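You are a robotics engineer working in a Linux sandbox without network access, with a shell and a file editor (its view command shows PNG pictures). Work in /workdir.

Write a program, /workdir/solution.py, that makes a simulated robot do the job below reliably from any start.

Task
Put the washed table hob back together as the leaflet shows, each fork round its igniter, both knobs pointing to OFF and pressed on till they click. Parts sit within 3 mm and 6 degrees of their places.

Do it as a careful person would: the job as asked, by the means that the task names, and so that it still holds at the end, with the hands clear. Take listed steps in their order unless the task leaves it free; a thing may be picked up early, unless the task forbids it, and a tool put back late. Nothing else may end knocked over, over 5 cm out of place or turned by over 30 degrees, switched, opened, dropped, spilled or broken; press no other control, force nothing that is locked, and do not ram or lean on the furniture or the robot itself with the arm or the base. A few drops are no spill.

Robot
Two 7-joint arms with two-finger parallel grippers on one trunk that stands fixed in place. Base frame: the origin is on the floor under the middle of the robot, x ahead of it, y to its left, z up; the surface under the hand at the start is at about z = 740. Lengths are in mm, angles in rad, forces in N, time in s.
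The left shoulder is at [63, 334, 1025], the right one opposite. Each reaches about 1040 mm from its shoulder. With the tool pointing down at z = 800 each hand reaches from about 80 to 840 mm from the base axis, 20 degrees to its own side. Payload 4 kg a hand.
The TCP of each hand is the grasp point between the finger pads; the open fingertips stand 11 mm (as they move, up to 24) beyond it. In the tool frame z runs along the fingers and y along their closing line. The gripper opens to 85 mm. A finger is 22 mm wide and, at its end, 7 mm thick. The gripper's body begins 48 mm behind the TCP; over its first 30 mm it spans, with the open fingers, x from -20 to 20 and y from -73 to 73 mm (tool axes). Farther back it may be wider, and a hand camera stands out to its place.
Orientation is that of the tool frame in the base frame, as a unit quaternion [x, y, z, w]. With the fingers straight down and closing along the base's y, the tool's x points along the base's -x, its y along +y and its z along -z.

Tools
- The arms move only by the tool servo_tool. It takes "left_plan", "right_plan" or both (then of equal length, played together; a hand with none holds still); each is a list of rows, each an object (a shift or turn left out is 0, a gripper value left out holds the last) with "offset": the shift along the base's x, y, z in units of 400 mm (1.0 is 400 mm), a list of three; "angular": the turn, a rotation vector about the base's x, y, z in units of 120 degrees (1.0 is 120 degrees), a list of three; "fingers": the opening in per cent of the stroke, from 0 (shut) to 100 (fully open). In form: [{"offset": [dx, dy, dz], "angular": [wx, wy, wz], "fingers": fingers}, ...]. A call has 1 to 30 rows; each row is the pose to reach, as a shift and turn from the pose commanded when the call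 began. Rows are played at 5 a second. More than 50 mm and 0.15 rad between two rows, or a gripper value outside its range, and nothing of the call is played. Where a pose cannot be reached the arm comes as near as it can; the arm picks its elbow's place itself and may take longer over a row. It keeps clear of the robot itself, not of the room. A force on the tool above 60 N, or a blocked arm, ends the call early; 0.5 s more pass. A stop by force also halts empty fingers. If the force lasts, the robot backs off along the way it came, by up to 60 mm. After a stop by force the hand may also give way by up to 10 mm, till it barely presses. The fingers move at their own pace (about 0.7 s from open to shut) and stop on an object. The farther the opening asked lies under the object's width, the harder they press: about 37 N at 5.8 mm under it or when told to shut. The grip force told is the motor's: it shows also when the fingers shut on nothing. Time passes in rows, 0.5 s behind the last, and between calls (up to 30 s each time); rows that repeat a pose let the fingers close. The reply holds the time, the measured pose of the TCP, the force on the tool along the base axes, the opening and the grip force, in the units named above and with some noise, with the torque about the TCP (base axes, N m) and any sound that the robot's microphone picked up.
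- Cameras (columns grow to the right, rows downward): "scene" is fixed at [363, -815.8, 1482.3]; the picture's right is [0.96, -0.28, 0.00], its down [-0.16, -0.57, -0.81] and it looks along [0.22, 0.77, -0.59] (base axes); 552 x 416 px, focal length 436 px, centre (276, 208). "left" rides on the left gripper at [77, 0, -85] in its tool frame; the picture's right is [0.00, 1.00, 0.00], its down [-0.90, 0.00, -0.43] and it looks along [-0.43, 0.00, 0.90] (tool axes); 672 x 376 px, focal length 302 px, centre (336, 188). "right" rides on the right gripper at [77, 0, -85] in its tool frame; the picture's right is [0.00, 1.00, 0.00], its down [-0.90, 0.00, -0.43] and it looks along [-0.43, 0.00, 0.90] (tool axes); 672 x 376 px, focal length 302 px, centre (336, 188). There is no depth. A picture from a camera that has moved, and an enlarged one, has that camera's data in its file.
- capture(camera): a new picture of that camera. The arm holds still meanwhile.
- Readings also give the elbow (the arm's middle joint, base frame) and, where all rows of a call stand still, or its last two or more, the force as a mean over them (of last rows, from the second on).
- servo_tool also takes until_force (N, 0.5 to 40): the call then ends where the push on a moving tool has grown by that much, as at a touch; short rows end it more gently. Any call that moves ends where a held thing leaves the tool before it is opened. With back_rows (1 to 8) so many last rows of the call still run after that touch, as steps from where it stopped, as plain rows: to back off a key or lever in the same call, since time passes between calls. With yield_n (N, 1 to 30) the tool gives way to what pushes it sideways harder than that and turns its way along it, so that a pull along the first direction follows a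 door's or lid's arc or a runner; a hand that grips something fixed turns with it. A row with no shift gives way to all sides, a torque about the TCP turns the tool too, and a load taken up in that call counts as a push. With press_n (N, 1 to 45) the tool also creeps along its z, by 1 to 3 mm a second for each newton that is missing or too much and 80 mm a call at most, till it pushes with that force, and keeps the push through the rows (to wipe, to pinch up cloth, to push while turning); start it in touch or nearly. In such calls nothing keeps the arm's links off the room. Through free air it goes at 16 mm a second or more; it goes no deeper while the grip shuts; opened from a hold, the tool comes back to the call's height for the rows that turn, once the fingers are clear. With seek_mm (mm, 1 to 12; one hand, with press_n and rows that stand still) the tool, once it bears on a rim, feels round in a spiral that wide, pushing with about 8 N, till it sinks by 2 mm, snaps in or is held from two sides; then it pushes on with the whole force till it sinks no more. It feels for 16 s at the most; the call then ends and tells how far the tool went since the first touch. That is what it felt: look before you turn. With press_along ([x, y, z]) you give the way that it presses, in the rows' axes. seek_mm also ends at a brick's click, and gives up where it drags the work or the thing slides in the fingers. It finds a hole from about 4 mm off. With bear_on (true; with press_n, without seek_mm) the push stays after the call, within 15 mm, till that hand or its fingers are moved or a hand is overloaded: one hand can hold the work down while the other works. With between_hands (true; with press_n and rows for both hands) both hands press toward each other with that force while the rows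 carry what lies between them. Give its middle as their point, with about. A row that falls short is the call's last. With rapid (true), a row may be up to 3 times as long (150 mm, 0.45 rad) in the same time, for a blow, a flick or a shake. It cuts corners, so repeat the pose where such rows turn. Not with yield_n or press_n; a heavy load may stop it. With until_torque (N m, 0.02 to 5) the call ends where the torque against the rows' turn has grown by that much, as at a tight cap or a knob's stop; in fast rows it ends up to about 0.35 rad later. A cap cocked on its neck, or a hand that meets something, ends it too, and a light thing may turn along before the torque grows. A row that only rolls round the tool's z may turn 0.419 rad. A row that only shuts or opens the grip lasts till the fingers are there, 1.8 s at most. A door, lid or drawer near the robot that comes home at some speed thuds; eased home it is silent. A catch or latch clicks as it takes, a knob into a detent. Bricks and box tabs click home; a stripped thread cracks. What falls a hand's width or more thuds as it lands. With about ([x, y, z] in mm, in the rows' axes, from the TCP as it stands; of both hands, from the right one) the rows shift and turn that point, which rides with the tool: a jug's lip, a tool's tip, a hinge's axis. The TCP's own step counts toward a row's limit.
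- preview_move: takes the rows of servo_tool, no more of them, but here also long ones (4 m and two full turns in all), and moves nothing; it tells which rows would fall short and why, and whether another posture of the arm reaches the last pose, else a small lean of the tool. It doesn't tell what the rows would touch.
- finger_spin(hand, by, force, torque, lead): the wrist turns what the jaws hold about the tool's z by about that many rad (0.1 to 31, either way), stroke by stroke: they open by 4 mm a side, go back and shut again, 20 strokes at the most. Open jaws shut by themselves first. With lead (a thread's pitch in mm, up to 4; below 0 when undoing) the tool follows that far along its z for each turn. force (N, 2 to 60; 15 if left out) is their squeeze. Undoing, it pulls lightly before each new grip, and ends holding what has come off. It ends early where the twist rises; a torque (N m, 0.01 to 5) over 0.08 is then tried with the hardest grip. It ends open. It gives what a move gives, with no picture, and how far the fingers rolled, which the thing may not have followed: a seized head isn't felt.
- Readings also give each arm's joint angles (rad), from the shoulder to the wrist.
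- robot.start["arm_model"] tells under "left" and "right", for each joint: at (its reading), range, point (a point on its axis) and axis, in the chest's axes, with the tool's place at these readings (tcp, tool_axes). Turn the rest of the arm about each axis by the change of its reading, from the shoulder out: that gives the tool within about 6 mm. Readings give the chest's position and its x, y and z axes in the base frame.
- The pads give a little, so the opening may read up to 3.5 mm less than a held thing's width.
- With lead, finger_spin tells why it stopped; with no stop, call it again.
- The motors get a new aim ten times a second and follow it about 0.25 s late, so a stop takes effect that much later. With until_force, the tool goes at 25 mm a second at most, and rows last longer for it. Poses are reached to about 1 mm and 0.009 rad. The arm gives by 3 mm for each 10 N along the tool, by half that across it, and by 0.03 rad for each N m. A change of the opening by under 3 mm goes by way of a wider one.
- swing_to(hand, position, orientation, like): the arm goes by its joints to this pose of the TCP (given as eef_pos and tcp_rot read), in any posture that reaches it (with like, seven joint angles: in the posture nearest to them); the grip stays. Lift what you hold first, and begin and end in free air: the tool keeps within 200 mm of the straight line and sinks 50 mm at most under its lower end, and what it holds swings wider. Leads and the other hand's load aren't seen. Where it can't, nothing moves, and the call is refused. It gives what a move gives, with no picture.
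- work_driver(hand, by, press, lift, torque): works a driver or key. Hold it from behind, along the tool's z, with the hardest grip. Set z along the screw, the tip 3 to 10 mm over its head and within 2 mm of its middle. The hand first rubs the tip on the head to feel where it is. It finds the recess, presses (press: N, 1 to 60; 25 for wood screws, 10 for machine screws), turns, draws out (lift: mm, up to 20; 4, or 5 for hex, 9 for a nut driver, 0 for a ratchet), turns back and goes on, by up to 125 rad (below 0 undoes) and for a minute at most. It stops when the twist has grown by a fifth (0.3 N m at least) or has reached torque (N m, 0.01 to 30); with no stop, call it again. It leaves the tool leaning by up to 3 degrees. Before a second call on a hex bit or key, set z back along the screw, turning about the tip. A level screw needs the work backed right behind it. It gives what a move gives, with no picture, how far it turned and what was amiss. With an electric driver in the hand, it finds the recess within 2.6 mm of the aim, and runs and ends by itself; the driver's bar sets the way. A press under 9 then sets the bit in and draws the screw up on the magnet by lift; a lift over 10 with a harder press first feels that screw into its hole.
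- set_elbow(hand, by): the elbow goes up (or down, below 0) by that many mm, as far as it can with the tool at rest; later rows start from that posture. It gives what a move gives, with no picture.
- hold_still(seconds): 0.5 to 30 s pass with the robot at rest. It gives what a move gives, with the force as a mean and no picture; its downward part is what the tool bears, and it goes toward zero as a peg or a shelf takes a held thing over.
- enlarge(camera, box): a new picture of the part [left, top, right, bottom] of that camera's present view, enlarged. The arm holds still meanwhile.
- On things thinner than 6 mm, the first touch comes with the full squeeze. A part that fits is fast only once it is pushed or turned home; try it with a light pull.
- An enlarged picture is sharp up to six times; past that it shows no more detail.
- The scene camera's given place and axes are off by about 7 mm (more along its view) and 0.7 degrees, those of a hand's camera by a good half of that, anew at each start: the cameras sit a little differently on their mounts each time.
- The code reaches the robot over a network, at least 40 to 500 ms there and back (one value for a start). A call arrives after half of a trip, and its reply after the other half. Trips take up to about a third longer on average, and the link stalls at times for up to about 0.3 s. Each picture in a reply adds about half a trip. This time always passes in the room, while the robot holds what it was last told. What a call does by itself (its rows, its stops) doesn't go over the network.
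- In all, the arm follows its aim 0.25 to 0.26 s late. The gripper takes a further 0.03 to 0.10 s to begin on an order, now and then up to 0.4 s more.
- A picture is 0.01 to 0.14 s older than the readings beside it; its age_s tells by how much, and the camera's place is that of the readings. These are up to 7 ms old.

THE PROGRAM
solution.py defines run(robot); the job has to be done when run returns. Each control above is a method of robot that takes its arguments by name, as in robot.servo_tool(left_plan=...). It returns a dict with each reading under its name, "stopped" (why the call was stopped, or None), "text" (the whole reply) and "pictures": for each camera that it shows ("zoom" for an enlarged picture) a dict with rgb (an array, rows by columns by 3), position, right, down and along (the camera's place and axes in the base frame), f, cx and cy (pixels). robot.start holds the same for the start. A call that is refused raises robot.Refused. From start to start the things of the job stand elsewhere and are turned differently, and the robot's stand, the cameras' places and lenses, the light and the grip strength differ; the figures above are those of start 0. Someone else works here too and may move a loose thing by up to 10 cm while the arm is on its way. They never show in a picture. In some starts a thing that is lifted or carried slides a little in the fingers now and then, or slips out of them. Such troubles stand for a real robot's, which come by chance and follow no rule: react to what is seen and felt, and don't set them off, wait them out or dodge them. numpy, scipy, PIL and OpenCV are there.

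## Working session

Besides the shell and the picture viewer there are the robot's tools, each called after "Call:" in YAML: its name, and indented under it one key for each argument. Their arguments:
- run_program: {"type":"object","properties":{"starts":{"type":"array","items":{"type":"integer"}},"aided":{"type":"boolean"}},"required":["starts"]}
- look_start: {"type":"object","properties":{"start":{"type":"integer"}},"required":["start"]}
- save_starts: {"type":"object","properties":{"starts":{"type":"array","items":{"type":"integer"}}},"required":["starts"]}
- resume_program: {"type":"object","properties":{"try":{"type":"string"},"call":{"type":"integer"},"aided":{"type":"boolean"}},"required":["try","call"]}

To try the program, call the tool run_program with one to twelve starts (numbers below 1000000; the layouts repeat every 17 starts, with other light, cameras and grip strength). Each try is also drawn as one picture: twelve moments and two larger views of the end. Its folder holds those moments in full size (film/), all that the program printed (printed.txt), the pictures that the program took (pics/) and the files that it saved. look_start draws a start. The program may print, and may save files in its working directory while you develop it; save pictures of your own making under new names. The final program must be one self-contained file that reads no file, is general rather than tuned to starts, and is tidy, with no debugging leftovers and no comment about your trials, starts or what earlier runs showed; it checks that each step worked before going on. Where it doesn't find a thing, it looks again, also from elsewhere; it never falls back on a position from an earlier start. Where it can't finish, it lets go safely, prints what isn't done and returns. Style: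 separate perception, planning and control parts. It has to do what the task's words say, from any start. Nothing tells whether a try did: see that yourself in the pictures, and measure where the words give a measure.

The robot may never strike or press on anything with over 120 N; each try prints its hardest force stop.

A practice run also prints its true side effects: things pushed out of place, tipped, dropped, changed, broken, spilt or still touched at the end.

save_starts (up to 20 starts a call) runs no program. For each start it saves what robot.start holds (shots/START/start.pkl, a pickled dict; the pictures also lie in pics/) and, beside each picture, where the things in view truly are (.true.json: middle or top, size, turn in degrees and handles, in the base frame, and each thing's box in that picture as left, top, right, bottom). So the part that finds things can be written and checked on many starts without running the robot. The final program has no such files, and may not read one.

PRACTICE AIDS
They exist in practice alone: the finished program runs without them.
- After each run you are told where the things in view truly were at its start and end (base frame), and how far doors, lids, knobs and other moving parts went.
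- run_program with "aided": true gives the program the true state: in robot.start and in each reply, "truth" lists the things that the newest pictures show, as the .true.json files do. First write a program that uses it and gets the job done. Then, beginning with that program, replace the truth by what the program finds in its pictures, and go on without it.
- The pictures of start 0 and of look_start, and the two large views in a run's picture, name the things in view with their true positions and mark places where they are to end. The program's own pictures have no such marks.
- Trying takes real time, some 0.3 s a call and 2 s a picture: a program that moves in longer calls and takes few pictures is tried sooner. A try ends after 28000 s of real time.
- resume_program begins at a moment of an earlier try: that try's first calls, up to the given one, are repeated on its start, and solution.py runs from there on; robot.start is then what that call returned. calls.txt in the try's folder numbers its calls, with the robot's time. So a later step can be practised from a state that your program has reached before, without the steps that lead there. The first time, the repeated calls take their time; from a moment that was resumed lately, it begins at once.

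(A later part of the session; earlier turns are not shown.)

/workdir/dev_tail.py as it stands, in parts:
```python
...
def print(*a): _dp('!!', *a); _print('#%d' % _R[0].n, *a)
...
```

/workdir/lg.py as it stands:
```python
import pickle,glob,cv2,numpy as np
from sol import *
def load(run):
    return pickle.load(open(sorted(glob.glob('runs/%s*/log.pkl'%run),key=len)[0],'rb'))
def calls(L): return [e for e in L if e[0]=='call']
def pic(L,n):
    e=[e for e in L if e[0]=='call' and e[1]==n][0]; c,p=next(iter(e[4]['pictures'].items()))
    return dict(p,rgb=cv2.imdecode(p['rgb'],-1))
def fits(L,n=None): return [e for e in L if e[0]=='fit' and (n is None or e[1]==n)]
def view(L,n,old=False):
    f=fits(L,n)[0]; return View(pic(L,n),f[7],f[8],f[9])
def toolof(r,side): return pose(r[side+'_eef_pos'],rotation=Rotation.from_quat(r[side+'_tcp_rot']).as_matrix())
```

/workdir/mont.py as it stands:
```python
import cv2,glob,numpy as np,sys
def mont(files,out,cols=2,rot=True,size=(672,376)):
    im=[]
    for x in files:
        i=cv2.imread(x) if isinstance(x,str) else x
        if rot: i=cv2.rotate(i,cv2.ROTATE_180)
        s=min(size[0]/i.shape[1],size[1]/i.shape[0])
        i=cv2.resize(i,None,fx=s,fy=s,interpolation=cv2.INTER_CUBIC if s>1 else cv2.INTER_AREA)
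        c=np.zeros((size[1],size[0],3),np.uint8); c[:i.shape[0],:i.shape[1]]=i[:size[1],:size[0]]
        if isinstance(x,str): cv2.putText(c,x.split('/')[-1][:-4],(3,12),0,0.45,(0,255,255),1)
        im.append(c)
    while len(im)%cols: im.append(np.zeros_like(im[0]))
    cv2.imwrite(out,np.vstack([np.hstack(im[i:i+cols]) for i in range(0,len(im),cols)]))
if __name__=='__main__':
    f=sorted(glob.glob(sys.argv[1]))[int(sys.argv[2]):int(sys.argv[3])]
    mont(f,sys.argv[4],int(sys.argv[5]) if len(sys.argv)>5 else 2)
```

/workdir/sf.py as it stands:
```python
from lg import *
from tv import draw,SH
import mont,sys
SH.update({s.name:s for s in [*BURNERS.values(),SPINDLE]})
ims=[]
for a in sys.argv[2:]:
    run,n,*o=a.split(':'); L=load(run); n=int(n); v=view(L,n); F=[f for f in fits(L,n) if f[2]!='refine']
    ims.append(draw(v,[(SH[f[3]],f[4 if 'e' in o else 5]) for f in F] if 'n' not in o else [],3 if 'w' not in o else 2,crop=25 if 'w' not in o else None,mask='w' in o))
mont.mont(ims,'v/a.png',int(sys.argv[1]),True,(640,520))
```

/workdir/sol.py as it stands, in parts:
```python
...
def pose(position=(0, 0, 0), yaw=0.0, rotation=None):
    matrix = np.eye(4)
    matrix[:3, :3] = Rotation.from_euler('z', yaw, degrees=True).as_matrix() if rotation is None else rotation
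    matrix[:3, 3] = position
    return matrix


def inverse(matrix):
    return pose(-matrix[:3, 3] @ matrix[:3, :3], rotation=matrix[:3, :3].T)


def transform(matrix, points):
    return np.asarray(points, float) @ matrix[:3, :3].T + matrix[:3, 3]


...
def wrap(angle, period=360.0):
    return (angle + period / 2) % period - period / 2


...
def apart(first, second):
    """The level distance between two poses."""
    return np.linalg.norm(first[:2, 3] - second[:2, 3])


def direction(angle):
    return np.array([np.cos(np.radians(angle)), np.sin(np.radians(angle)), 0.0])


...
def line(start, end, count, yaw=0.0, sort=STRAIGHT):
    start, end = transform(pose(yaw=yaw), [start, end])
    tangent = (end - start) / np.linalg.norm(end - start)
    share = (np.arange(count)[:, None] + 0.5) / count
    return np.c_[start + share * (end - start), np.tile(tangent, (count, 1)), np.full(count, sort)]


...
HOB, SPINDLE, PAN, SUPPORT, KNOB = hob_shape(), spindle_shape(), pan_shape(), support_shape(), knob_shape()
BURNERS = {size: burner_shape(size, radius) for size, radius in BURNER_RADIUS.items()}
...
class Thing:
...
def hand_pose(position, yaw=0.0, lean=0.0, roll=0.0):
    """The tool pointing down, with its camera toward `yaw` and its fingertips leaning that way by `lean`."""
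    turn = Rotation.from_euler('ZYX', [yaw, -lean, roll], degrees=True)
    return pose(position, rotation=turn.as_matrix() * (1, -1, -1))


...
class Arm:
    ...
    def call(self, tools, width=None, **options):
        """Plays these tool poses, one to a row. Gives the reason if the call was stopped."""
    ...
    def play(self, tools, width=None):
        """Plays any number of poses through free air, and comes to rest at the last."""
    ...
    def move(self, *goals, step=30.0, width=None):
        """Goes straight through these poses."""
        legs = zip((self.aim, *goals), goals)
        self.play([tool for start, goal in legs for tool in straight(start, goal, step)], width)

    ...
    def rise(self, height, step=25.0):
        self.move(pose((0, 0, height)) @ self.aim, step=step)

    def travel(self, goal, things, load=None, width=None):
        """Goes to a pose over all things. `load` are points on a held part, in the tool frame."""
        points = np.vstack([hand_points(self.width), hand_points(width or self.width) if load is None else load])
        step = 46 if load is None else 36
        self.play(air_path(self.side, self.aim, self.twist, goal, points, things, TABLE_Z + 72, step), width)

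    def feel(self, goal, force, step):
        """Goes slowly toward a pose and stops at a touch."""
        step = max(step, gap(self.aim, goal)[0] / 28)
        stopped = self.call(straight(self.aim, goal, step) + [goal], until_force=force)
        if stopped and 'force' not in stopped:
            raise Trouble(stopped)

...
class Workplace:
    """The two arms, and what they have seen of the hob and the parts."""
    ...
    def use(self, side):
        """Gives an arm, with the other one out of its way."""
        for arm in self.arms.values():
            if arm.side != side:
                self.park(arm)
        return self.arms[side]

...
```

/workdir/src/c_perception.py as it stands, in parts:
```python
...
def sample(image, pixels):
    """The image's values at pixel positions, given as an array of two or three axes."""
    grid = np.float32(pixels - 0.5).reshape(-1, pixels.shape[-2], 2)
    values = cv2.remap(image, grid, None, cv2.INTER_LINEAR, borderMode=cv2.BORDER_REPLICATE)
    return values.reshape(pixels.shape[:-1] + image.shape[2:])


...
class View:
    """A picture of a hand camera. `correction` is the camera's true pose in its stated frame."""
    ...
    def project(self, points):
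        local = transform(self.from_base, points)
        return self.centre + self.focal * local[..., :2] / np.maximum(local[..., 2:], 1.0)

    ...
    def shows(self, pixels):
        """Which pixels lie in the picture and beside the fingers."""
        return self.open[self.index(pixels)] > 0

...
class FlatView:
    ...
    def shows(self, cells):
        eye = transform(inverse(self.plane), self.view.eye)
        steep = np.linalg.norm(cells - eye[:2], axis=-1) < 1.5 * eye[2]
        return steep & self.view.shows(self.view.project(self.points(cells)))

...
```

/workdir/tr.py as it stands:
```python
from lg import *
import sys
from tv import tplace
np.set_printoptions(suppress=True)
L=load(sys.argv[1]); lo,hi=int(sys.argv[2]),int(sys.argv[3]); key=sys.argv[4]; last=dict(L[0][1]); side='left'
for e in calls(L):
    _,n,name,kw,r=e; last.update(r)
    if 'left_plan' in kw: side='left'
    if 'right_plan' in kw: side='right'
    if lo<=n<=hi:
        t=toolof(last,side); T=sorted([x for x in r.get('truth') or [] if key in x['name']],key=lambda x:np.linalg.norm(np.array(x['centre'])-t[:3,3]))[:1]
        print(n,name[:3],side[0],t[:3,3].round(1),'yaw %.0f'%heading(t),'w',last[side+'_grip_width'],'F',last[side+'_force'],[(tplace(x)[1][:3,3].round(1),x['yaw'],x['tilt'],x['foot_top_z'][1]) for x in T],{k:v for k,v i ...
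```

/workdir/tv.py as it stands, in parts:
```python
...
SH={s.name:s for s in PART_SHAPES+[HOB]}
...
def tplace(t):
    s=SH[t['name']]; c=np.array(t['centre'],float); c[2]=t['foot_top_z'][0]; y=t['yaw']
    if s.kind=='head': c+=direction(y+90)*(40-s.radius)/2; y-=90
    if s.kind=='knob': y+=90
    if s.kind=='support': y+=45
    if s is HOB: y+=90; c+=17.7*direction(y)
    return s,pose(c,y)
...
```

View /workdir/v/a.png

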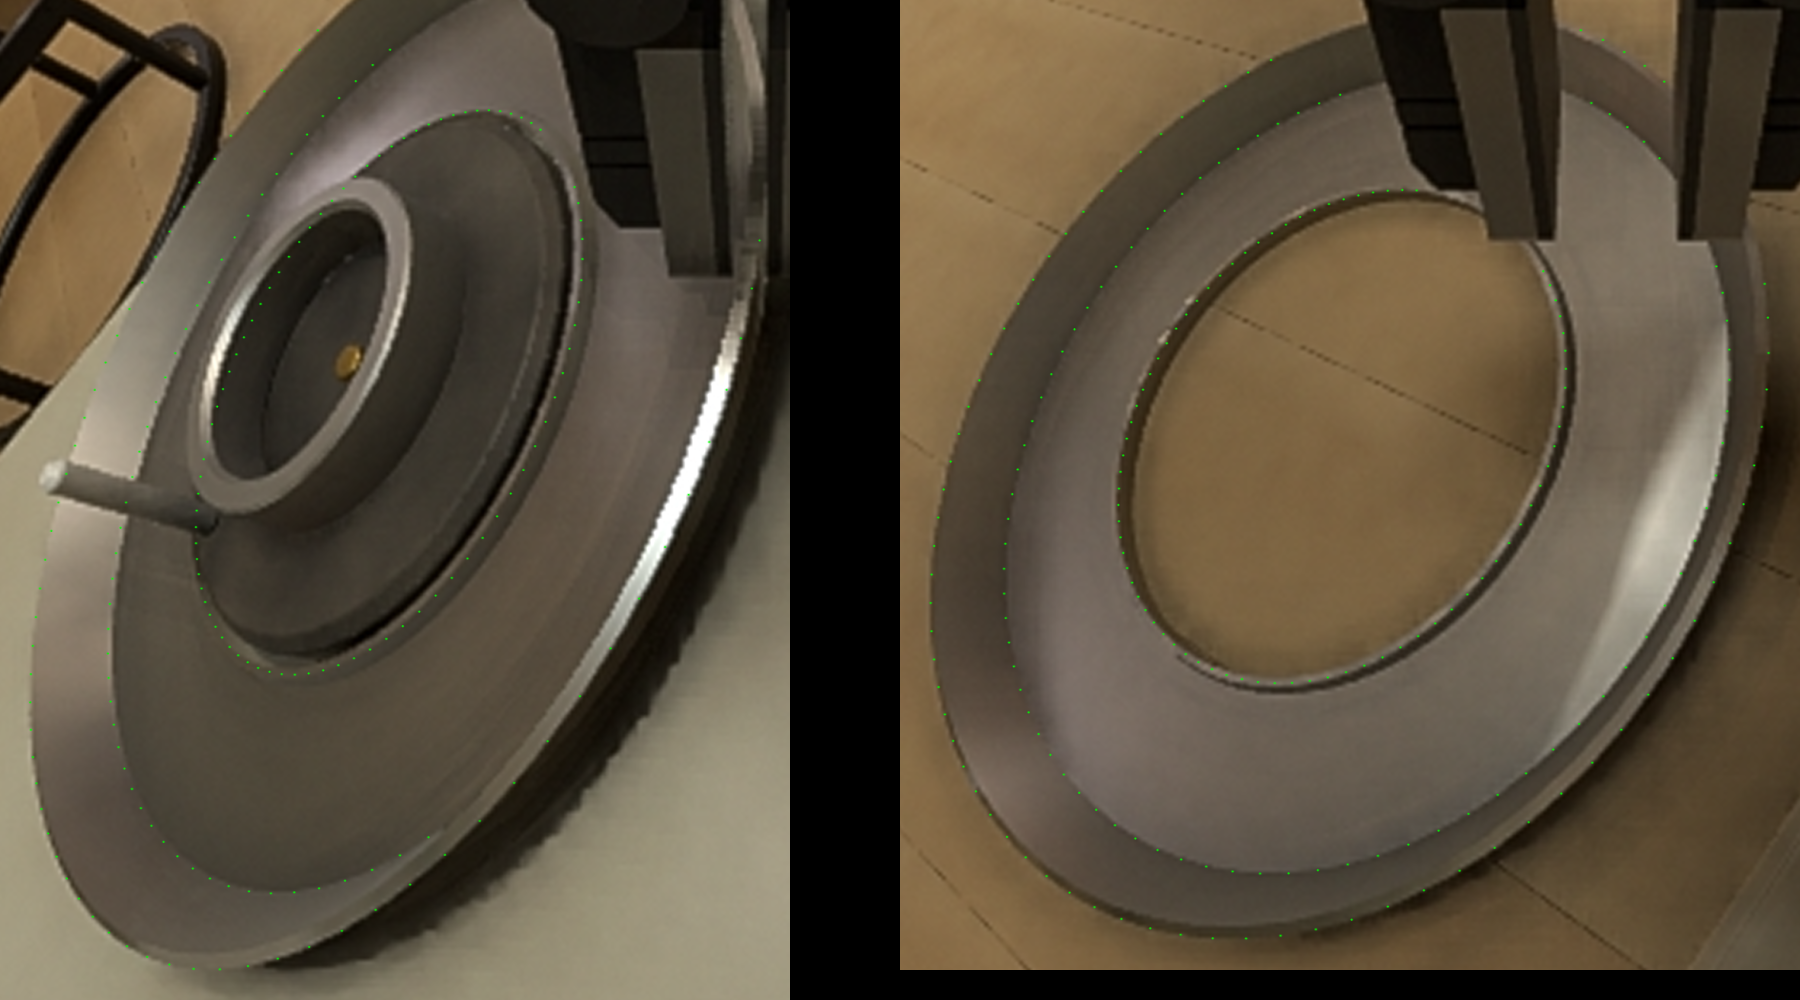

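```bash
cd /workdir && cat > ds.py <<'E'
"""dataset of (run, n, ctx, shape, view, true pose, tilt, others, fit entry) from aided logs"""
from lg import *
from tv import tplace,SH
import os
SH.update({s.name:s for s in [*BURNERS.values(),SPINDLE]})
SEATZ={'pan':790,'head':797,'ring':816,'cover':821,'support':790,'knob':792}
def samples(runs,names=None,ctxs=None,kinds=('locate','fit_held')):
    for run in runs:
        for path in sorted(glob.glob('runs/%s*/log.pkl'%run)):
            L=pickle.load(open(path,'rb')); C={e[1]:e for e in L if e[0]=='call'}
            for f in L:
                if f[0]!='fit' or f[2] not in kinds or len(f)<12: continue
                if names and not any(n in f[3] for n in names): continue
                if ctxs and f[11] not in ctxs: continue
                r=C[f[1]][4]; T=[t for t in r.get('truth') or [] if t['name']==f[3]]
                if not T or not r.get('pictures'): continue
                t=min(T,key=lambda t:np.linalg.norm(np.array(t['centre'])-f[4][:3,3])); s,p=tplace(t)
                if apart(p,f[4])>30: continue
                if t['tilt']>0: p[2,3]=t['centre'][2]-s.height/2
                c,pc=next(iter(r['pictures'].items()))
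                v=View(dict(pc,rgb=cv2.imdecode(pc['rgb'],-1)),f[7],f[8],f[9])
                yield dict(run=path.split('/')[1],n=f[1],ctx=f[11],shape=s,view=v,true=p,tilt=t['tilt'],others=[Thing(SH[a],b) for a,b in f[10]],exp=f[4],fit=f[5],score=f[6],side=c,t=t)
E
cat > prof.py <<'E'
from ds import *
import sys,mont
name=sys.argv[1]; r0,r1,z0,z1=map(float,sys.argv[2:6]); runs=sys.argv[6:]
R,Z=np.meshgrid(np.arange(r0,r1,.25),np.arange(z1,z0,-.25)); acc=np.zeros((2,)+R.shape); cnt=np.zeros((2,)+R.shape); k=0
for d in samples(runs,[name]):
    if d['tilt']>0: continue
    v,p=d['view'],d['true']; k+=1
    if d['ctx']=='confirm' : p=pose(np.r_[(p[:2,3]+d['fit'][:2,3])/2,p[2,3]])
    im=np.log(cv2.GaussianBlur(v.rgb,(0,0),0.6)+25)
    e=transform(inverse(p),v.eye)
    for a in np.arange(0,360,5):
        u=direction(a); P=transform(p,R[...,None]*u+Z[...,None]*np.array([0,0,1])); px=v.project(P)
        t=v.project(P+0.1*(p[:3,:3]@direction(a+90)))-px; n=t[...,::-1]*(1,-1)/np.linalg.norm(t,axis=-1,keepdims=True)
        g=lambda o:np.linalg.norm(sample(im,px+(o+.5)*n)-sample(im,px+(o-.5)*n),axis=-1)
        g0=g(0); ridge=np.maximum(g0-(g(-1)+g(1))/2,0); ridge=ridge/(ridge+0.03)
        ok=v.shows(px); s=e-np.mean(R)*u-(0,0,np.mean(Z)); h=int(s@u/np.linalg.norm(s)>0.15)
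        acc[h]+=ridge*ok; cnt[h]+=ok
M=acc/np.maximum(cnt,1); ims=[]
print(k,'views')
for h in (0,1):
    m=ndimage.gaussian_filter(M[h],0.7); pk=np.argwhere((m==ndimage.maximum_filter(m,7))&(m>0.5*m.max()))
    print('near' if h else 'far',[(float(R[tuple(q)]),float(Z[tuple(q)]),round(float(m[tuple(q)]),2)) for q in sorted(pk,key=lambda q:-m[tuple(q)])[:10]])
    im=cv2.applyColorMap(np.uint8(np.clip(M[h]/M.max(),0,1)*255),cv2.COLORMAP_INFERNO); im=cv2.resize(im,None,fx=6,fy=6,interpolation=cv2.INTER_LINEAR)
    for r in np.arange(np.ceil(r0/5)*5,r1,5): cv2.line(im,(int((r-r0)*24+3),0),(int((r-r0)*24+3),im.shape[0]),(90,90,90)); cv2.putText(im,'%d'%r,(int((r-r0)*24+5),12),0,.45,(255,255,255))
    for z in np.arange(np.ceil(z0/5)*5,z1,5): cv2.line(im,(0,int((z1-z)*24+3)),(im.shape[1],int((z1-z)*24+3)),(90,90,90)); cv2.putText(im,'%d'%z,(2,int((z1-z)*24)),0,.45,(255,255,255))
    ims.append(im)
cv2.imwrite('v/a.png',np.vstack(ims))
E
python3 prof.py 'drip pan' 38 83 -2 13 020
```

```text
40 views
far [(76.75, 10.25, 0.55), (42.25, 4.25, 0.54), (68.75, 2.0, 0.5), (43.5, -1.0, 0.45), (39.5, 6.5, 0.4), (44.5, 1.75, 0.37), (40.25, 2.25, 0.35)]
near [(44.75, 2.5, 0.65), (77.25, 10.5, 0.64), (69.0, 2.0, 0.56), (44.0, 4.25, 0.56), (42.75, 5.0, 0.54), (46.0, 7.5, 0.49), (47.0, 9.5, 0.49), (42.25, 1.0, 0.48), (75.75, 11.75, 0.41), (73.75, 1.25, 0.36)]
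```

View /workdir/v/a.png

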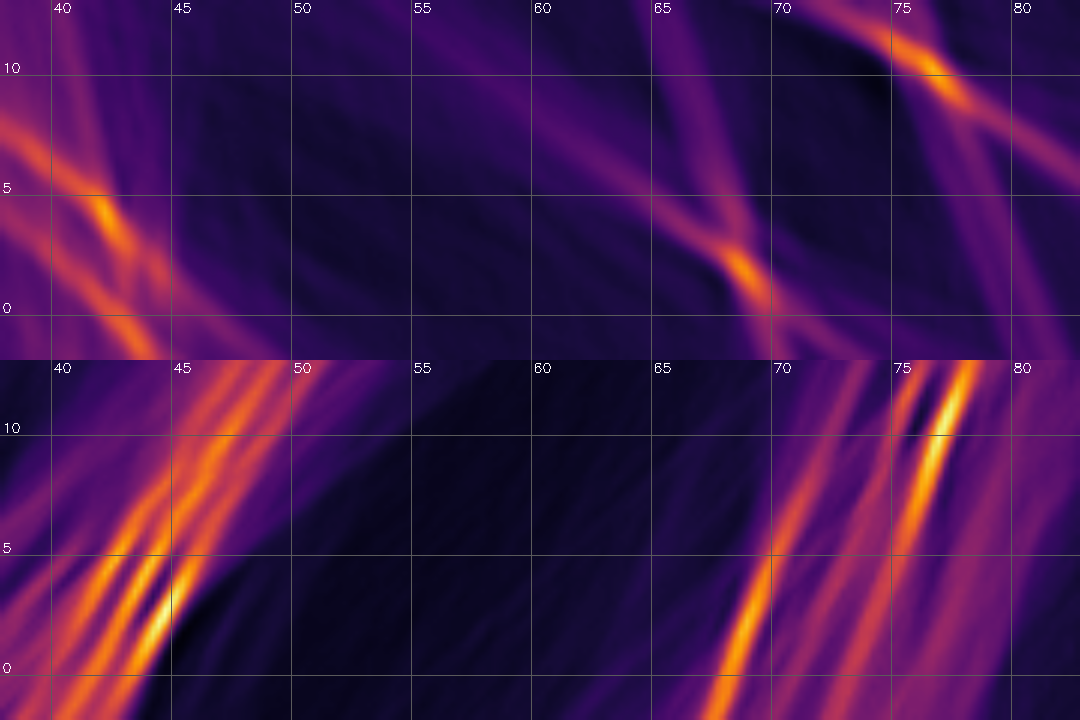

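```bash
cd /workdir && for a in 'large burner head|10|33|5|26|1' 'small burner head|4|27|5|26|2' 'large flame ring|16|33|-3|14|3' 'large flame cover|20|35|3|18|4' 'knob|10|23|-3|16|5' 'support|74|92|-3|10|6'; do IFS='|' read n a b c d i <<< "$a"; echo $n; python3 prof.py "$n" $a $b $c $d 020; cp v/a.png v/p$i.png; done; python3 - <<'E'
import cv2,numpy as np
I=[cv2.imread(f'/workdir/v/p{i}.png') for i in range(1,7)]
H=max(i.shape[0] for i in I)
I=[np.pad(i,((0,H-i.shape[0]),(0,8),(0,0)),constant_values=60) for i in I]
cv2.imwrite('/workdir/v/a.png',cv2.resize(np.hstack(I),None,fx=.7,fy=.7,interpolation=cv2.INTER_AREA))
E
```

```text
large burner head
27 views
far [(13.75, 23.5, 0.58), (28.75, 19.25, 0.52), (18.0, 23.0, 0.41), (19.25, 22.25, 0.37), (19.5, 20.75, 0.36), (19.25, 18.25, 0.3), (13.5, 19.75, 0.3)]
near [(13.75, 23.5, 0.62), (29.0, 10.5, 0.54), (28.75, 19.0, 0.51), (29.25, 21.5, 0.5), (19.25, 22.0, 0.49), (18.0, 23.75, 0.45), (17.5, 13.75, 0.33), (15.75, 16.25, 0.32), (15.5, 13.0, 0.32)]
small burner head
15 views
far [(7.75, 23.5, 0.6), (22.75, 19.0, 0.52), (12.0, 23.0, 0.42), (13.5, 22.25, 0.4), (13.25, 20.5, 0.4), (12.5, 12.5, 0.3)]
near [(7.75, 23.75, 0.7), (23.0, 19.25, 0.61), (13.5, 20.0, 0.58), (14.0, 23.0, 0.53), (23.25, 10.75, 0.5), (12.5, 24.5, 0.5), (11.0, 15.0, 0.39), (10.0, 16.25, 0.38), (4.0, 12.75, 0.38)]
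large flame ring
20 views
far [(19.5, 2.5, 0.44), (18.25, 4.5, 0.38), (21.0, 11.0, 0.37), (21.0, 6.75, 0.37), (19.75, 6.0, 0.37), (28.75, 6.0, 0.34), (19.0, 10.25, 0.33), (28.5, 11.75, 0.32), (18.75, 8.0, 0.32), (19.25, 14.0, 0.31)]
near [(28.5, 0.25, 0.43), (28.25, -0.75, 0.43), (21.5, 13.0, 0.41), (27.75, 4.75, 0.39), (31.0, 12.5, 0.38), (18.0, 4.0, 0.37), (26.75, -1.0, 0.35), (16.5, -1.5, 0.35), (26.5, -2.75, 0.35), (19.0, 7.25, 0.34)]
large flame cover
16 views
far [(29.75, 12.75, 0.58)]
near [(30.0, 13.0, 0.41), (30.25, 8.75, 0.39), (29.25, 4.5, 0.39), (27.0, 11.25, 0.37), (26.0, 6.75, 0.37), (32.0, 8.75, 0.25), (33.0, 11.25, 0.24), (32.75, 7.0, 0.24), (33.0, 12.5, 0.24), (34.5, 16.5, 0.24)]
knob
24 views
far [(18.0, 12.5, 0.53), (18.0, 1.25, 0.31), (18.0, 3.0, 0.31)]
near [(17.75, 0.75, 0.67), (17.25, 12.0, 0.49)]
support
33 views
far [(86.75, 6.5, 0.65), (79.75, 7.75, 0.5), (78.5, 3.5, 0.49), (83.0, -2.25, 0.42)]
near []
```

View /workdir/v/a.png

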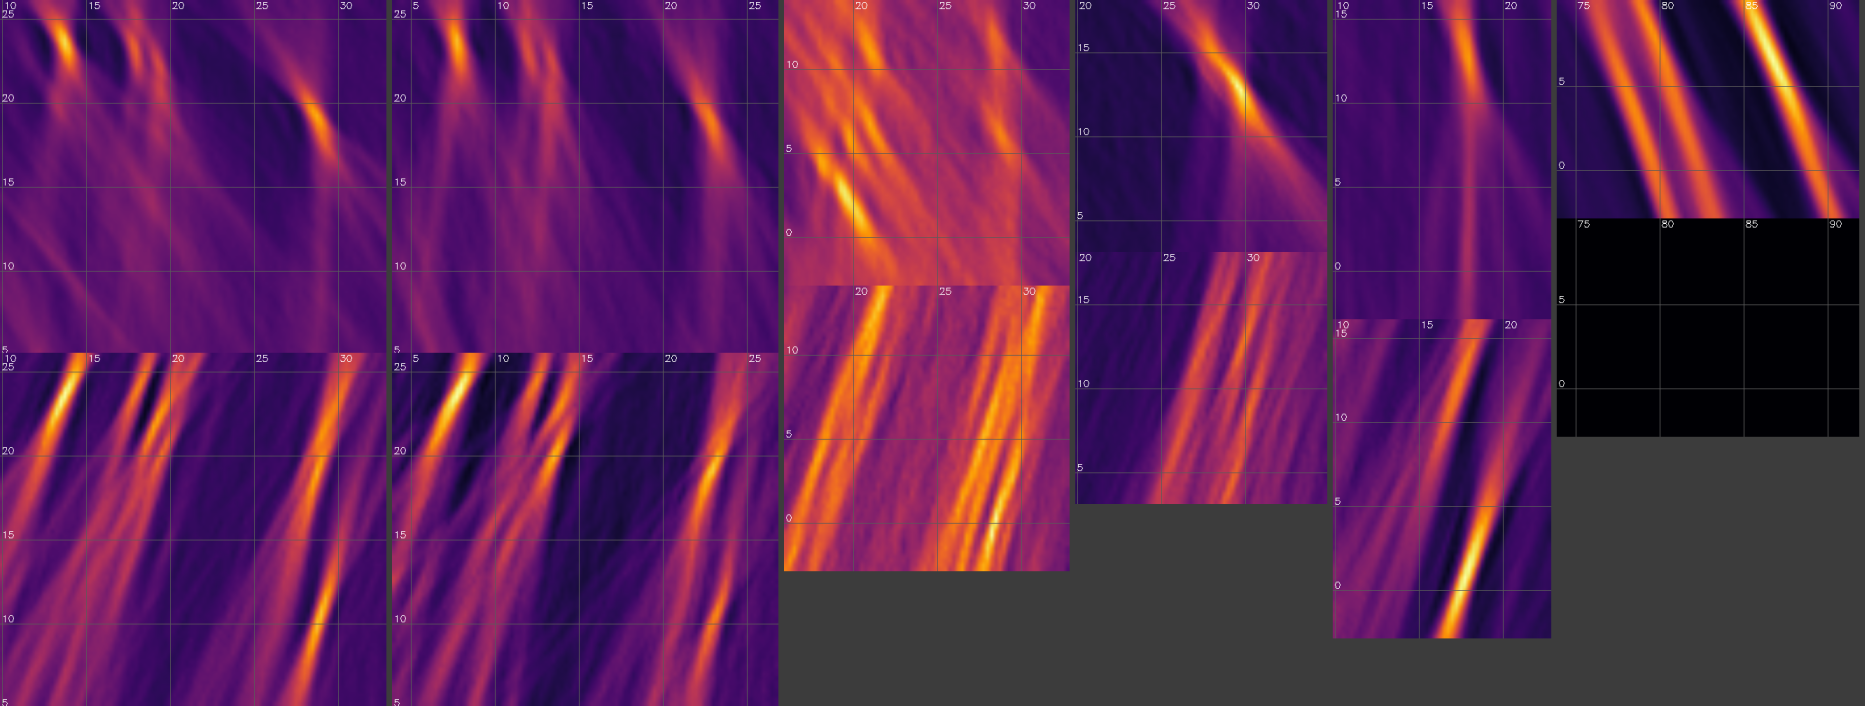

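```bash
cd /workdir && grep -n -A22 'pan support left' runs/020_start12/dev.txt | sed -n 1,34p | cut -c1-165; python3 tr.py 020_start12 299 309 support | cut -c1-170; echo; python3 tr.py 020_start12 334 341 support | cut -c1-200; python3 sf.py 3 020_start12:304:w 020_start12:321:w 020_start1:244:w
```

```text
192:512s pan support left last=True cost 0.1 lean -0 from az11 d652 tw-46 to az-11 d617 tw-27
193-   #303 took w6.7 F[0.2, -0.4, -2.6]
194-   #305 watch      fit_held pan support       q0.86 c0.59 d[-12.7 0.5 9.7] r[6.9 -6.5 -87.2] (708.9 174.0 838.4 h-131.0 t8.3)
195-   #305 sight_base locate   drip pan          q1.02 c0.67 d[0.3 -0.2 0.0] r[0.0 0.0 0.0] (717.9 167.6 790.0 h-113.8 t0.0)
196-!! pan support: it has slid too far in the fingers
197-   #310 lower short -1.0 off [-0.2  0.5] F[0.1, -0.2, -1.5]
198-!!    search pan support (603.3 440.8 740.0 h2.8 t0.0)
199-      misfit  [148.09  16.67   0.    10.33]
200-   #316 confirm    locate   pan support       q0.97 c0.67 d[-0.6 0.1 0.0] r[0.0 0.0 -0.0] (602.7 441.0 740.0 h2.7 t0.0)
201:542s pan support left last=True cost 0.1 lean -0 from az13 d487 tw-10 to az-11 d617 tw-27
202-   #320 took w7.0 F[-0.7, 0.2, -3.3]
203-   #322 watch      fit_held pan support       q0.84 c0.59 d[-13.1 0.9 12.1] r[8.1 -7.0 -87.4] (706.4 175.2 834.2 h-130.7 t9.6)
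204-   #322 sight_base locate   drip pan          q1.00 c0.65 d[0.2 0.0 0.0] r[0.0 0.0 0.0] (718.0 167.8 790.0 h-113.8 t0.0)
205-!! pan support: it has slid too far in the fingers
206-   #327 lower short -0.8 off [ 1.3 -1.6] F[-0.9, -0.4, -1.3]
207-!!    search pan support (603.7 439.5 740.0 h2.2 t0.0)
208-      misfit  [147.4   16.67   0.    10.19]
209-   #334 confirm    locate   pan support       q0.97 c0.66 d[-0.1 -0.1 0.0] r[0.0 0.0 -0.0] (603.6 439.4 740.0 h2.2 t0.0)
210:573s pan support left last=True cost 0.2 lean -0 from az4 d548 tw88 to az-11 d617 tw-27
211-   #339 took w6.7 F[0.2, 0.4, -2.4]
212-     call 340 {} stopped: stopped in row 21 (left hand): the held thing left the tool; the commanded pose is now the measured one heard: None
213-!! pan support: stopped in row 21 (left hand): the held thing left the tool; the commanded pose is now the measured one
214-!!    search pan support (749.7 286.2 773.8 h46.0 t23.1)
215-      misfit  [61.18  5.39 15.92  1.37]
216-   #353 confirm    locate   pan support       q0.94 c0.74 d[-0.5 -1.0 1.3] r[-0.1 0.2 0.0] (749.2 285.2 775.2 h46.0 t23.2)
217:650s pan support left last=True cost 0.3 lean 11 from az2 d644 tw-42 to az-11 d617 tw-27
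218-   #357 took w6.7 F[0.3, -0.3, -3.4]
219-   #359 watch      fit_held pan support       q0.95 c0.57 d[-12.2 0.4 11.8] r[8.4 -7.9 -89.3] (708.3 175.2 836.3 h-129.2 t10.2)
220-   #359 sight_base locate   drip pan          q1.01 c0.63 d[2.8 1.1 0.0] r[0.0 0.0 0.0] (720.7 168.9 790.0 h-113.8 t0.0)
221-!! pan support: it has slid too far in the fingers
222-   #363 lower short -0.4 off [-0.7  0.2] F[-0.6, 0.1, 0.0]
223-!!    search pan support (600.3 440.1 740.0 h0.5 t0.0)
224-      misfit  [148.38  16.67   0.     9.77]
225-   #369 confirm    locate   pan support       q0.98 c0.67 d[-0.1 0.3 0.0] r[0.0 0.0 0.0] (600.2 440.4 740.0 h0.6 t0.0)
299 ser l [700.1 458.9 831.1] yaw -34 w 28.8 F [0.1, 0.2, 0.6] [(array([756., 420., 740.]), 10.0, 0, 800.0)] {}  
300 ser l [700.8 458.3 799.2] yaw -34 w 28.8 F [0.9, 0.3, -0.2] [(array([756., 420., 740.]), 10.0, 0, 800.0)] {'until_force': 3.5}  
301 ser l [700.8 458.2 799.4] yaw -35 w 6.7 F [-0.3, 0.1, 0.7] [(array([756., 420., 740.]), 10.0, 0, 800.0)] {}  
302 ser l [699.9 458.8 823.5] yaw -35 w 6.7 F [-0.5, 0.1, -3.8] [(array([752., 423., 738.]), 11.0, 8, 831.0)] {}  
303 ser l [700.  458.2 826.5] yaw -35 w 6.7 F [0.2, -0.4, -2.6] [(array([752., 422., 738.]), 11.0, 9, 835.0)] {}  
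304 ser l [665.7 209.3 908.9] yaw -38 w 6.7 F [0.1, -0.7, -3.6] [(array([715., 170., 815.]), 7.0, 10, 919.0)] {}  
305 cap l [665.7 209.3 908.9] yaw -38 w 6.7 F [0.1, -0.7, -3.6] [(array([715., 170., 815.]), 7.0, 10, 919.0)] {}  
306 ser l [665.8 209.8 935.5] yaw -38 w 6.7 F [0.0, 0.0, -3.6] [(array([715., 171., 840.]), 7.0, 11, 946.0)] {}  
307 ser l [665.2 210.4 932.7] yaw -38 w 6.7 F [-0.3, -0.2, -3.3] [(array([714., 172., 837.]), 7.0, 11, 943.0)] {}  
308 ser l [533.2 438.6 827.2] yaw 3 w 6.7 F [0.3, 0.4, -4.0] [(array([598., 441., 744.]), 48.0, 7, 833.0)] {}  
309 ser l [533.5 438.7 817.3] yaw 3 w 6.7 F [-0.6, -0.7, -3.4] [(array([599., 442., 736.]), 48.0, 7, 823.0)] {}  

334 cap l [606.5 372.4 898.9] yaw 92 w 28.2 F [-0.3, 0.5, -0.6] [(array([604., 440., 740.]), 47.0, 0, 800.0)] {}  
335 ser l [606.1 374.4 831. ] yaw 92 w 28.2 F [-0.6, 0.1, -0.2] [(array([604., 440., 740.]), 47.0, 0, 800.0)] {}  
336 ser l [606.1 370.5 833. ] yaw 92 w 28.2 F [0.1, 0.0, -0.7] [(array([604., 440., 740.]), 47.0, 0, 800.0)] {}  
337 ser l [606.  370.2 802.3] yaw 92 w 28.2 F [-0.2, -0.5, 0.2] [(array([604., 440., 740.]), 47.0, 0, 800.0)] {'until_force': 3.5}  
338 ser l [606.  370.1 802.5] yaw 92 w 6.7 F [0.0, -0.6, 0.5] [(array([603., 440., 740.]), 47.0, 0, 800.0)] {}  
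339 ser l [606.2 371.2 827.6] yaw 92 w 6.7 F [0.2, 0.4, -2.4] [(array([603., 439., 734.]), 47.0, 9, 832.0)] {}  
340 ser l [666.7 208.4 910.2] yaw -39 w 0.0 F [0.1, 0.0, 0.7] [(array([752., 297., 732.]), 2.0, 23, 873.0)] {} R 21 (left hand): the held thing left the tool; the comma 
341 ser l [666.6 208.3 911.4] yaw -39 w 20.1 F [0.1, 0.7, -0.3] [(array([752., 297., 732.]), 2.0, 23, 873.0)] {}  Traceback (most recent call last):
  File "/workdir/sf.py", line 7, in <module>
    run,n,*o=a.split(':'); L=load(run); n=int(n); v=view(L,n); F=[f for f in fits(L,n) if f[2]!='refine']
                                                    ~~~~^^^^^
  File "/workdir/lg.py", line 11, in view
    f=fits(L,n)[0]; return View(pic(L,n),f[7],f[8],f[9])
      ~~~~~~~~~^^^
IndexError: list index out of range
```

```bash
cd /workdir && for r in 020_start1 020_start3 020_start6; do grep 'fit_held pan support' runs/$r/dev.txt | cut -c1-130 | head -4; done; cat > x2.py <<'E'


def run(robot):
    np.set_printoptions(suppress=True, precision=1)
    site = Workplace(robot, []); side = 'left'; arm = site.use(side)
    def sup(r): return max([t for t in r['truth'] if t['name'] == 'pan support'], key=lambda t: t['centre'][1])
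    def see(): return sup(robot.hold_still(seconds=0.5))
    t = sup(robot.start)
    arm.travel(hand_pose((t['centre'][0] - 130, t['centre'][1], 950), 0), [], width=30)
    robot.capture(camera=side); t = see()
    for x, z in ((47, 37), (76, 26), (47, 46), (76, 37), (72, 26), (80, 26), (68, 37), (55, 37)):
        try:
            yaw = 180 + wrap(t['yaw'] + 45 - 180, 90)
            place = pose((*t['centre'][:2], 740), yaw)
            g = place @ hand_pose((x, 0, z), 180) @ pose((0, 0, -24.05))
            arm.move(pose((0, 0, 70)) @ g, width=28); arm.move(g)
            arm.call([arm.aim] * 2, 0); w = arm.width
            arm.rise(25, 10); t1 = see(); arm.rise(60); t2 = see(); up = arm.aim
            rel = transform(inverse(arm.tool), t2['centre'])
            for k in range(2):
                arm.play([pose(o) @ up for o in ((0, 0, 25), (-40, 0, 45), (-80, 0, 45), (-40, 0, 45), (0, -35, 45), (0, 0, 30), (0, 0, 0))])
            t3 = see(); robot.hold_still(seconds=8); t4 = see()
            print(x, z, 'w', w, arm.width, 'tilt', t1['tilt'], t2['tilt'], t3['tilt'], t4['tilt'], 'rel', rel, transform(inverse(arm.tool), t4['centre']) - rel)
            arm.move(pose((0, 0, 30)) @ g); arm.feel(g, 8, 3); arm.call([arm.aim] * 2, 24); arm.rise(70); t = see()
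        except Trouble as e:
            print(x, z, 'trouble', e); arm.call([arm.aim] * 2, 28); arm.rise(60); robot.capture(camera=side); t = see()
E
cat sol.py x2.py > solution.py
```

```text
   #227 watch      fit_held pan support       q0.96 c0.53 d[-0.6 0.1 1.8] r[-0.2 -0.2 0.0] (683.3 -67.9 843.6 h-143.7 t0.5)
   #230 watch      fit_held pan support       q0.77 c0.53 d[-0.6 -0.1 0.8] r[0.1 -0.6 -0.0] (683.8 -66.7 790.6 h-143.7 t0.1)
   #244 watch      fit_held pan support       q0.18 c0.54 d[18.0 -1.7 -24.8] r[-10.5 21.9 -50.6] (727.3 122.3 872.1 h-179.7 t23.4)
   #263 watch      fit_held pan support       q0.85 c0.54 d[-2.3 0.1 0.1] r[0.2 -0.5 0.4] (714.5 135.1 847.4 h126.0 t0.4)
   #168 watch      fit_held pan support       q0.96 c0.55 d[0.5 0.1 -0.9] r[-0.2 -0.2 -0.1] (717.1 265.5 847.6 h136.9 t0.2)
   #171 watch      fit_held pan support       q0.88 c0.55 d[-0.1 0.1 0.3] r[-0.1 -0.1 0.1] (717.0 266.0 790.7 h136.9 t0.1)
   #183 watch      fit_held pan support       q0.95 c0.62 d[-0.4 -0.1 0.3] r[-0.1 0.3 -0.1] (721.5 62.4 847.0 h-133.2 t0.3)
   #186 watch      fit_held pan support       q0.80 c0.62 d[-0.1 0.0 0.2] r[-0.0 -0.1 -0.0] (722.1 62.6 790.5 h-133.2 t0.2)
   #236 watch      fit_held pan support       q0.95 c0.53 d[-0.8 -0.1 -0.2] r[0.0 -0.2 -0.1] (659.1 196.7 847.2 h131.2 t0.5)
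   #239 watch      fit_held pan support       q0.77 c0.53 d[-0.2 0.3 0.3] r[-0.5 -0.2 0.0] (659.3 195.0 790.7 h130.6 t0.1)
   #251 watch      fit_held pan support       q1.01 c0.57 d[-1.1 0.3 -1.0] r[-0.3 0.1 -0.1] (646.1 -9.0 847.2 h-138.7 t0.3)
   #254 watch      fit_held pan support       q0.78 c0.56 d[0.1 -0.0 -0.0] r[-0.0 0.0 -0.0] (647.8 -6.9 791.1 h-138.7 t0.2)
```

Call:
run_program:
  starts: [12,1]
  aided: true

```text
start 12: the program ran to its end; ended at 125 s after 107 calls; force stops 0; side effects: none; picture: runs/021_start12/film.png
truly, at the start (base frame, mm): table hob middle [713.0, 65.0, 780.0], turned -84.0 degrees; drip pan middle [448.0, 525.0, 745.0], turned 17.0 degrees; large burner head middle [393.0, 295.0, 751.0], turned -120.0 degrees; large flame ring middle [374.0, 179.0, 745.0], turned 171.0 degrees; large flame cover middle [403.0, 50.0, 747.0], turned 121.0 degrees; pan support middle [756.0, 420.0, 770.0], turned 10.0 degrees; drip pan middle [467.0, -318.0, 745.0], turned -150.0 degrees; small burner head middle [488.0, -66.0, 751.0], turned 76.0 degrees; small flame ring middle [332.0, -66.0, 745.0], turned -101.0 degrees; small flame cover middle [481.0, 230.0, 747.0], turned 83.0 degrees; pan support middle [723.0, -308.0, 770.0], turned 111.0 degrees; hob knob middle [501.0, 327.0, 754.0], turned -81.0 degrees; hob knob middle [406.0, -148.0, 754.0], turned -52.0 degrees
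truly, at the end (base frame, mm): table hob middle [713.0, 65.0, 780.0], turned -84.0 degrees; drip pan middle [448.0, 525.0, 745.0], turned 17.0 degrees; large burner head middle [393.0, 295.0, 751.0], turned -120.0 degrees; large flame ring middle [374.0, 179.0, 745.0], turned 171.0 degrees; large flame cover middle [403.0, 50.0, 747.0], turned 121.0 degrees; pan support middle [611.0, 463.0, 770.0], turned -17.0 degrees; drip pan middle [467.0, -318.0, 745.0], turned -150.0 degrees; small burner head middle [488.0, -66.0, 751.0], turned 76.0 degrees; small flame ring middle [332.0, -66.0, 745.0], turned -101.0 degrees; small flame cover middle [481.0, 230.0, 747.0], turned 83.0 degrees; pan support middle [723.0, -308.0, 770.0], turned 111.0 degrees; hob knob middle [501.0, 327.0, 754.0], turned -81.0 degrees; hob knob middle [406.0, -148.0, 754.0], turned -52.0 degrees
47 37 trouble a move was refused (row 5 steps farther than a row can; nothing moved)
76 26 trouble a move was refused (row 5 steps farther than a row can; nothing moved)
47 46 trouble a move was refused (row 5 steps farther than a row can; nothing moved)
76 37 trouble a move was refused (row 5 steps farther than a row can; nothing moved)
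72 26 trouble a move was refused (row 5 steps farther than a row can; nothing moved)
80 26 trouble a move was refused (row 5 steps farther than a row can; nothing moved)
68 37 trouble a move was refused (row 5 steps farther than a row can; nothing moved)
55 37 trouble a move was refused (row 5 steps farther than a row can; nothing moved)

start 1: the program ran to its end; ended at 127 s after 107 calls; force stops 0; side effects: none; picture: runs/021_start1/film.png
truly, at the start (base frame, mm): table hob middle [718.0, 31.0, 780.0], turned 82.0 degrees; drip pan middle [520.0, 468.0, 745.0], turned -14.0 degrees; large burner head middle [392.0, 264.0, 751.0], turned 153.0 degrees; large flame ring middle [571.0, 320.0, 745.0], turned -117.0 degrees; large flame cover middle [397.0, 166.0, 747.0], turned -98.0 degrees; pan support middle [755.0, 436.0, 770.0], turned -48.0 degrees; drip pan middle [473.0, -303.0, 745.0], turned -109.0 degrees; small burner head middle [479.0, -145.0, 751.0], turned 25.0 degrees; small flame ring middle [373.0, -6.0, 745.0], turned -74.0 degrees; small flame cover middle [434.0, 80.0, 747.0], turned 42.0 degrees; pan support middle [805.0, -372.0, 770.0], turned 116.0 degrees; hob knob middle [513.0, 171.0, 754.0], turned 106.0 degrees; hob knob middle [462.0, -2.0, 754.0], turned 172.0 degrees
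truly, at the end (base frame, mm): table hob middle [718.0, 31.0, 780.0], turned 82.0 degrees; drip pan middle [520.0, 468.0, 745.0], turned -14.0 degrees; large burner head middle [392.0, 264.0, 751.0], turned 153.0 degrees; large flame ring middle [571.0, 320.0, 745.0], turned -117.0 degrees; large flame cover middle [397.0, 166.0, 747.0], turned -98.0 degrees; pan support middle [682.0, 520.0, 770.0], turned -47.0 degrees; drip pan middle [473.0, -303.0, 745.0], turned -109.0 degrees; small burner head middle [479.0, -145.0, 751.0], turned 25.0 degrees; small flame ring middle [373.0, -6.0, 745.0], turned -74.0 degrees; small flame cover middle [434.0, 80.0, 747.0], turned 42.0 degrees; pan support middle [805.0, -372.0, 770.0], turned 116.0 degrees; hob knob middle [513.0, 171.0, 754.0], turned 106.0 degrees; hob knob middle [462.0, -2.0, 754.0], turned 172.0 degrees; washing soda jar middle [1040.0, 500.0, 810.0], turned -81.0 degrees
47 37 trouble a move was refused (row 5 steps farther than a row can; nothing moved)
76 26 trouble a move was refused (row 5 steps farther than a row can; nothing moved)
47 46 trouble a move was refused (row 5 steps farther than a row can; nothing moved)
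76 37 trouble a move was refused (row 5 steps farther than a row can; nothing moved)
72 26 trouble a move was refused (row 5 steps farther than a row can; nothing moved)
80 26 trouble a move was refused (row 5 steps farther than a row can; nothing moved)
68 37 trouble a move was refused (row 5 steps farther than a row can; nothing moved)
55 37 trouble a move was refused (row 5 steps farther than a row can; nothing moved)
```

```bash
cd /workdir && sed -i 's/(0, -35, 45), (0, 0, 30)/(-15, -35, 45), (0, 0, 30)/' x2.py && cat sol.py x2.py > solution.py; python3 tr.py 020_start1 208 212 support | cut -c1-150;  python3 tr.py 020_start1 240 244 support | cut -c1-150
```

```text
208 ser r [ 739.9 -348.1  801.8] yaw -20 w 28.7 F [0.7, -0.8, -1.0] [(array([ 805., -372.,  740.]), 116.0, 0, 800.0)] {'until_force': 3.5}  
209 ser r [ 740.5 -347.6  802.3] yaw -20 w 6.7 F [0.0, -0.8, 1.2] [(array([ 806., -371.,  740.]), 115.0, 0, 800.0)] {}  
210 ser r [ 740.3 -347.8  827.6] yaw -19 w 6.7 F [-1.2, 0.1, -2.1] [(array([ 803., -370.,  734.]), 115.0, 9, 831.0)] {}  
211 ser r [ 629.6 -104.1  912.5] yaw 37 w 0.0 F [-0.7, 0.3, -0.1] [(array([ 621., -172.,  730.]), 37.0, 24, 876.0)] {} R 13 (right hand): the held thi
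212 ser r [ 629.7 -104.3  912.4] yaw 37 w 19.9 F [0.4, -0.6, 0.4] [(array([ 621., -172.,  730.]), 37.0, 24, 876.0)] {}  
240 ser l [686.6 439.8 801.5] yaw -4 w 6.7 F [0.3, -0.3, 0.2] [(array([755., 436., 740.]), -49.0, 0, 800.0)] {}  
241 ser l [685.7 440.  826.7] yaw -4 w 6.7 F [0.1, 0.2, -3.8] [(array([754., 435., 765.]), -49.0, 0, 826.0)] {}  
242 ser l [676.4 193.2 911.2] yaw -54 w 7.0 F [2.9, 4.5, -1.0] [(array([643., 247., 727.]), -173.0, 118, 972.0)] {}  
243 ser l [674.7 190.3 908.3] yaw -53 w 7.6 F [1.7, 4.9, -1.1] [(array([639., 246., 730.]), -175.0, 121, 971.0)] {}  
244 cap l [674.7 190.3 908.3] yaw -53 w 7.6 F [1.7, 4.9, -1.1] [(array([639., 246., 730.]), -175.0, 121, 971.0)] {}  
```

Call:
run_program:
  starts: [12,1]
  aided: true

```text
start 12: the program ran to its end; ended at 280 s after 152 calls; force stops 0; side effects: none; picture: runs/022_start12/film.png
truly, at the start (base frame, mm): table hob middle [713.0, 65.0, 780.0], turned -84.0 degrees; drip pan middle [448.0, 525.0, 745.0], turned 17.0 degrees; large burner head middle [393.0, 295.0, 751.0], turned -120.0 degrees; large flame ring middle [374.0, 179.0, 745.0], turned 171.0 degrees; large flame cover middle [403.0, 50.0, 747.0], turned 121.0 degrees; pan support middle [756.0, 420.0, 770.0], turned 10.0 degrees; drip pan middle [467.0, -318.0, 745.0], turned -150.0 degrees; small burner head middle [488.0, -66.0, 751.0], turned 76.0 degrees; small flame ring middle [332.0, -66.0, 745.0], turned -101.0 degrees; small flame cover middle [481.0, 230.0, 747.0], turned 83.0 degrees; pan support middle [723.0, -308.0, 770.0], turned 111.0 degrees; hob knob middle [501.0, 327.0, 754.0], turned -81.0 degrees; hob knob middle [406.0, -148.0, 754.0], turned -52.0 degrees
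truly, at the end (base frame, mm): table hob middle [713.0, 65.0, 780.0], turned -84.0 degrees; drip pan middle [448.0, 525.0, 745.0], turned 17.0 degrees; large burner head middle [393.0, 295.0, 751.0], turned -120.0 degrees; large flame ring middle [374.0, 179.0, 745.0], turned 171.0 degrees; large flame cover middle [403.0, 50.0, 747.0], turned 121.0 degrees; pan support middle [692.0, 470.0, 770.0], turned 10.0 degrees; drip pan middle [467.0, -318.0, 745.0], turned -150.0 degrees; small burner head middle [488.0, -66.0, 751.0], turned 76.0 degrees; small flame ring middle [332.0, -66.0, 745.0], turned -101.0 degrees; small flame cover middle [481.0, 230.0, 747.0], turned 83.0 degrees; pan support middle [723.0, -308.0, 770.0], turned 111.0 degrees; hob knob middle [501.0, 327.0, 754.0], turned -81.0 degrees; hob knob middle [406.0, -148.0, 754.0], turned -52.0 degrees; washing soda jar middle [1040.0, 550.0, 810.0], turned -81.0 degrees
47 37 w 6.6 6.6 tilt 0 0 0 0 rel [46.4  0.1 32.3] [0.3 0.2 0.8]
76 26 w 6.8 6.8 tilt 9 32 30 30 rel [64.2  0.3 64.3] [2.4 0.5 1.6]
47 46 w 6.8 6.8 tilt 0 0 1 1 rel [46.5 -0.  40.8] [0.8 0.2 0.3]
76 37 w 7.3 6.8 tilt 9 33 31 31 rel [59.4  0.5 74.3] [ 1.  -0.7 -0.8]
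72 26 w 6.8 6.8 tilt 9 32 31 31 rel [59.4 -0.2 64.4] [ 6.5  0.2 -0.8]
80 26 w 7.6 6.6 tilt 8 32 31 31 rel [69.7  0.4 64.7] [ 2.  -0.6  1.5]
68 37 w 6.5 6.6 tilt 9 11 58 58 rel [62.2 -0.1 45.2] [-44.8   0.5   8.4]
68 37 trouble stopped in row 3 (left hand): the arm was blocked; the commanded pose is now the measured one
55 37 w 6.8 6.8 tilt 0 0 1 1 rel [54.9  0.3 31. ] [-0.8 -0.6  1.6]

start 1: the program ran to its end; ended at 276 s after 152 calls; force stops 0; side effects: none; picture: runs/022_start1/film.png
truly, at the start (base frame, mm): table hob middle [718.0, 31.0, 780.0], turned 82.0 degrees; drip pan middle [520.0, 468.0, 745.0], turned -14.0 degrees; large burner head middle [392.0, 264.0, 751.0], turned 153.0 degrees; large flame ring middle [571.0, 320.0, 745.0], turned -117.0 degrees; large flame cover middle [397.0, 166.0, 747.0], turned -98.0 degrees; pan support middle [755.0, 436.0, 770.0], turned -48.0 degrees; drip pan middle [473.0, -303.0, 745.0], turned -109.0 degrees; small burner head middle [479.0, -145.0, 751.0], turned 25.0 degrees; small flame ring middle [373.0, -6.0, 745.0], turned -74.0 degrees; small flame cover middle [434.0, 80.0, 747.0], turned 42.0 degrees; pan support middle [805.0, -372.0, 770.0], turned 116.0 degrees; hob knob middle [513.0, 171.0, 754.0], turned 106.0 degrees; hob knob middle [462.0, -2.0, 754.0], turned 172.0 degrees
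truly, at the end (base frame, mm): table hob middle [718.0, 31.0, 780.0], turned 82.0 degrees; drip pan middle [520.0, 468.0, 745.0], turned -14.0 degrees; large burner head middle [392.0, 264.0, 751.0], turned 153.0 degrees; large flame ring middle [571.0, 320.0, 745.0], turned -117.0 degrees; large flame cover middle [397.0, 166.0, 747.0], turned -98.0 degrees; pan support middle [693.0, 434.0, 770.0], turned -46.0 degrees; drip pan middle [473.0, -303.0, 745.0], turned -109.0 degrees; small burner head middle [479.0, -145.0, 751.0], turned 25.0 degrees; small flame ring middle [373.0, -6.0, 745.0], turned -74.0 degrees; small flame cover middle [434.0, 80.0, 747.0], turned 42.0 degrees; pan support middle [805.0, -372.0, 770.0], turned 116.0 degrees; hob knob middle [513.0, 171.0, 754.0], turned 106.0 degrees; hob knob middle [462.0, -2.0, 754.0], turned 172.0 degrees; washing soda jar middle [1040.0, 500.0, 810.0], turned -81.0 degrees
47 37 w 7.2 7.2 tilt 0 0 3 3 rel [45.5  0.1 32.1] [-1.1 -0.3  3.6]
76 26 w 6.8 6.8 tilt 9 31 31 31 rel [66.1  0.3 64.5] [1.3 0.4 2.1]
47 46 w 6.8 6.8 tilt 0 0 0 0 rel [45.8  0.  41.5] [0.4 0.5 0.2]
76 37 w 6.8 6.8 tilt 9 33 32 32 rel [57.   0.7 75.2] [ 1.2 -0.9 -2.6]
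72 26 trouble stopped in row 8 (left hand): the held thing left the tool; the commanded pose is now the measured one
80 26 w 6.7 6.7 tilt 8 30 31 31 rel [68.4  0.6 64.4] [1.3 0.  1.6]
68 37 w 6.8 6.8 tilt 0 0 0 0 rel [67.9  0.3 31.7] [ 0.6 -0.1  1.5]
55 37 w 6.8 6.8 tilt 0 0 0 0 rel [56.1  0.  30.7] [-0.5  0.3  0.9]
```

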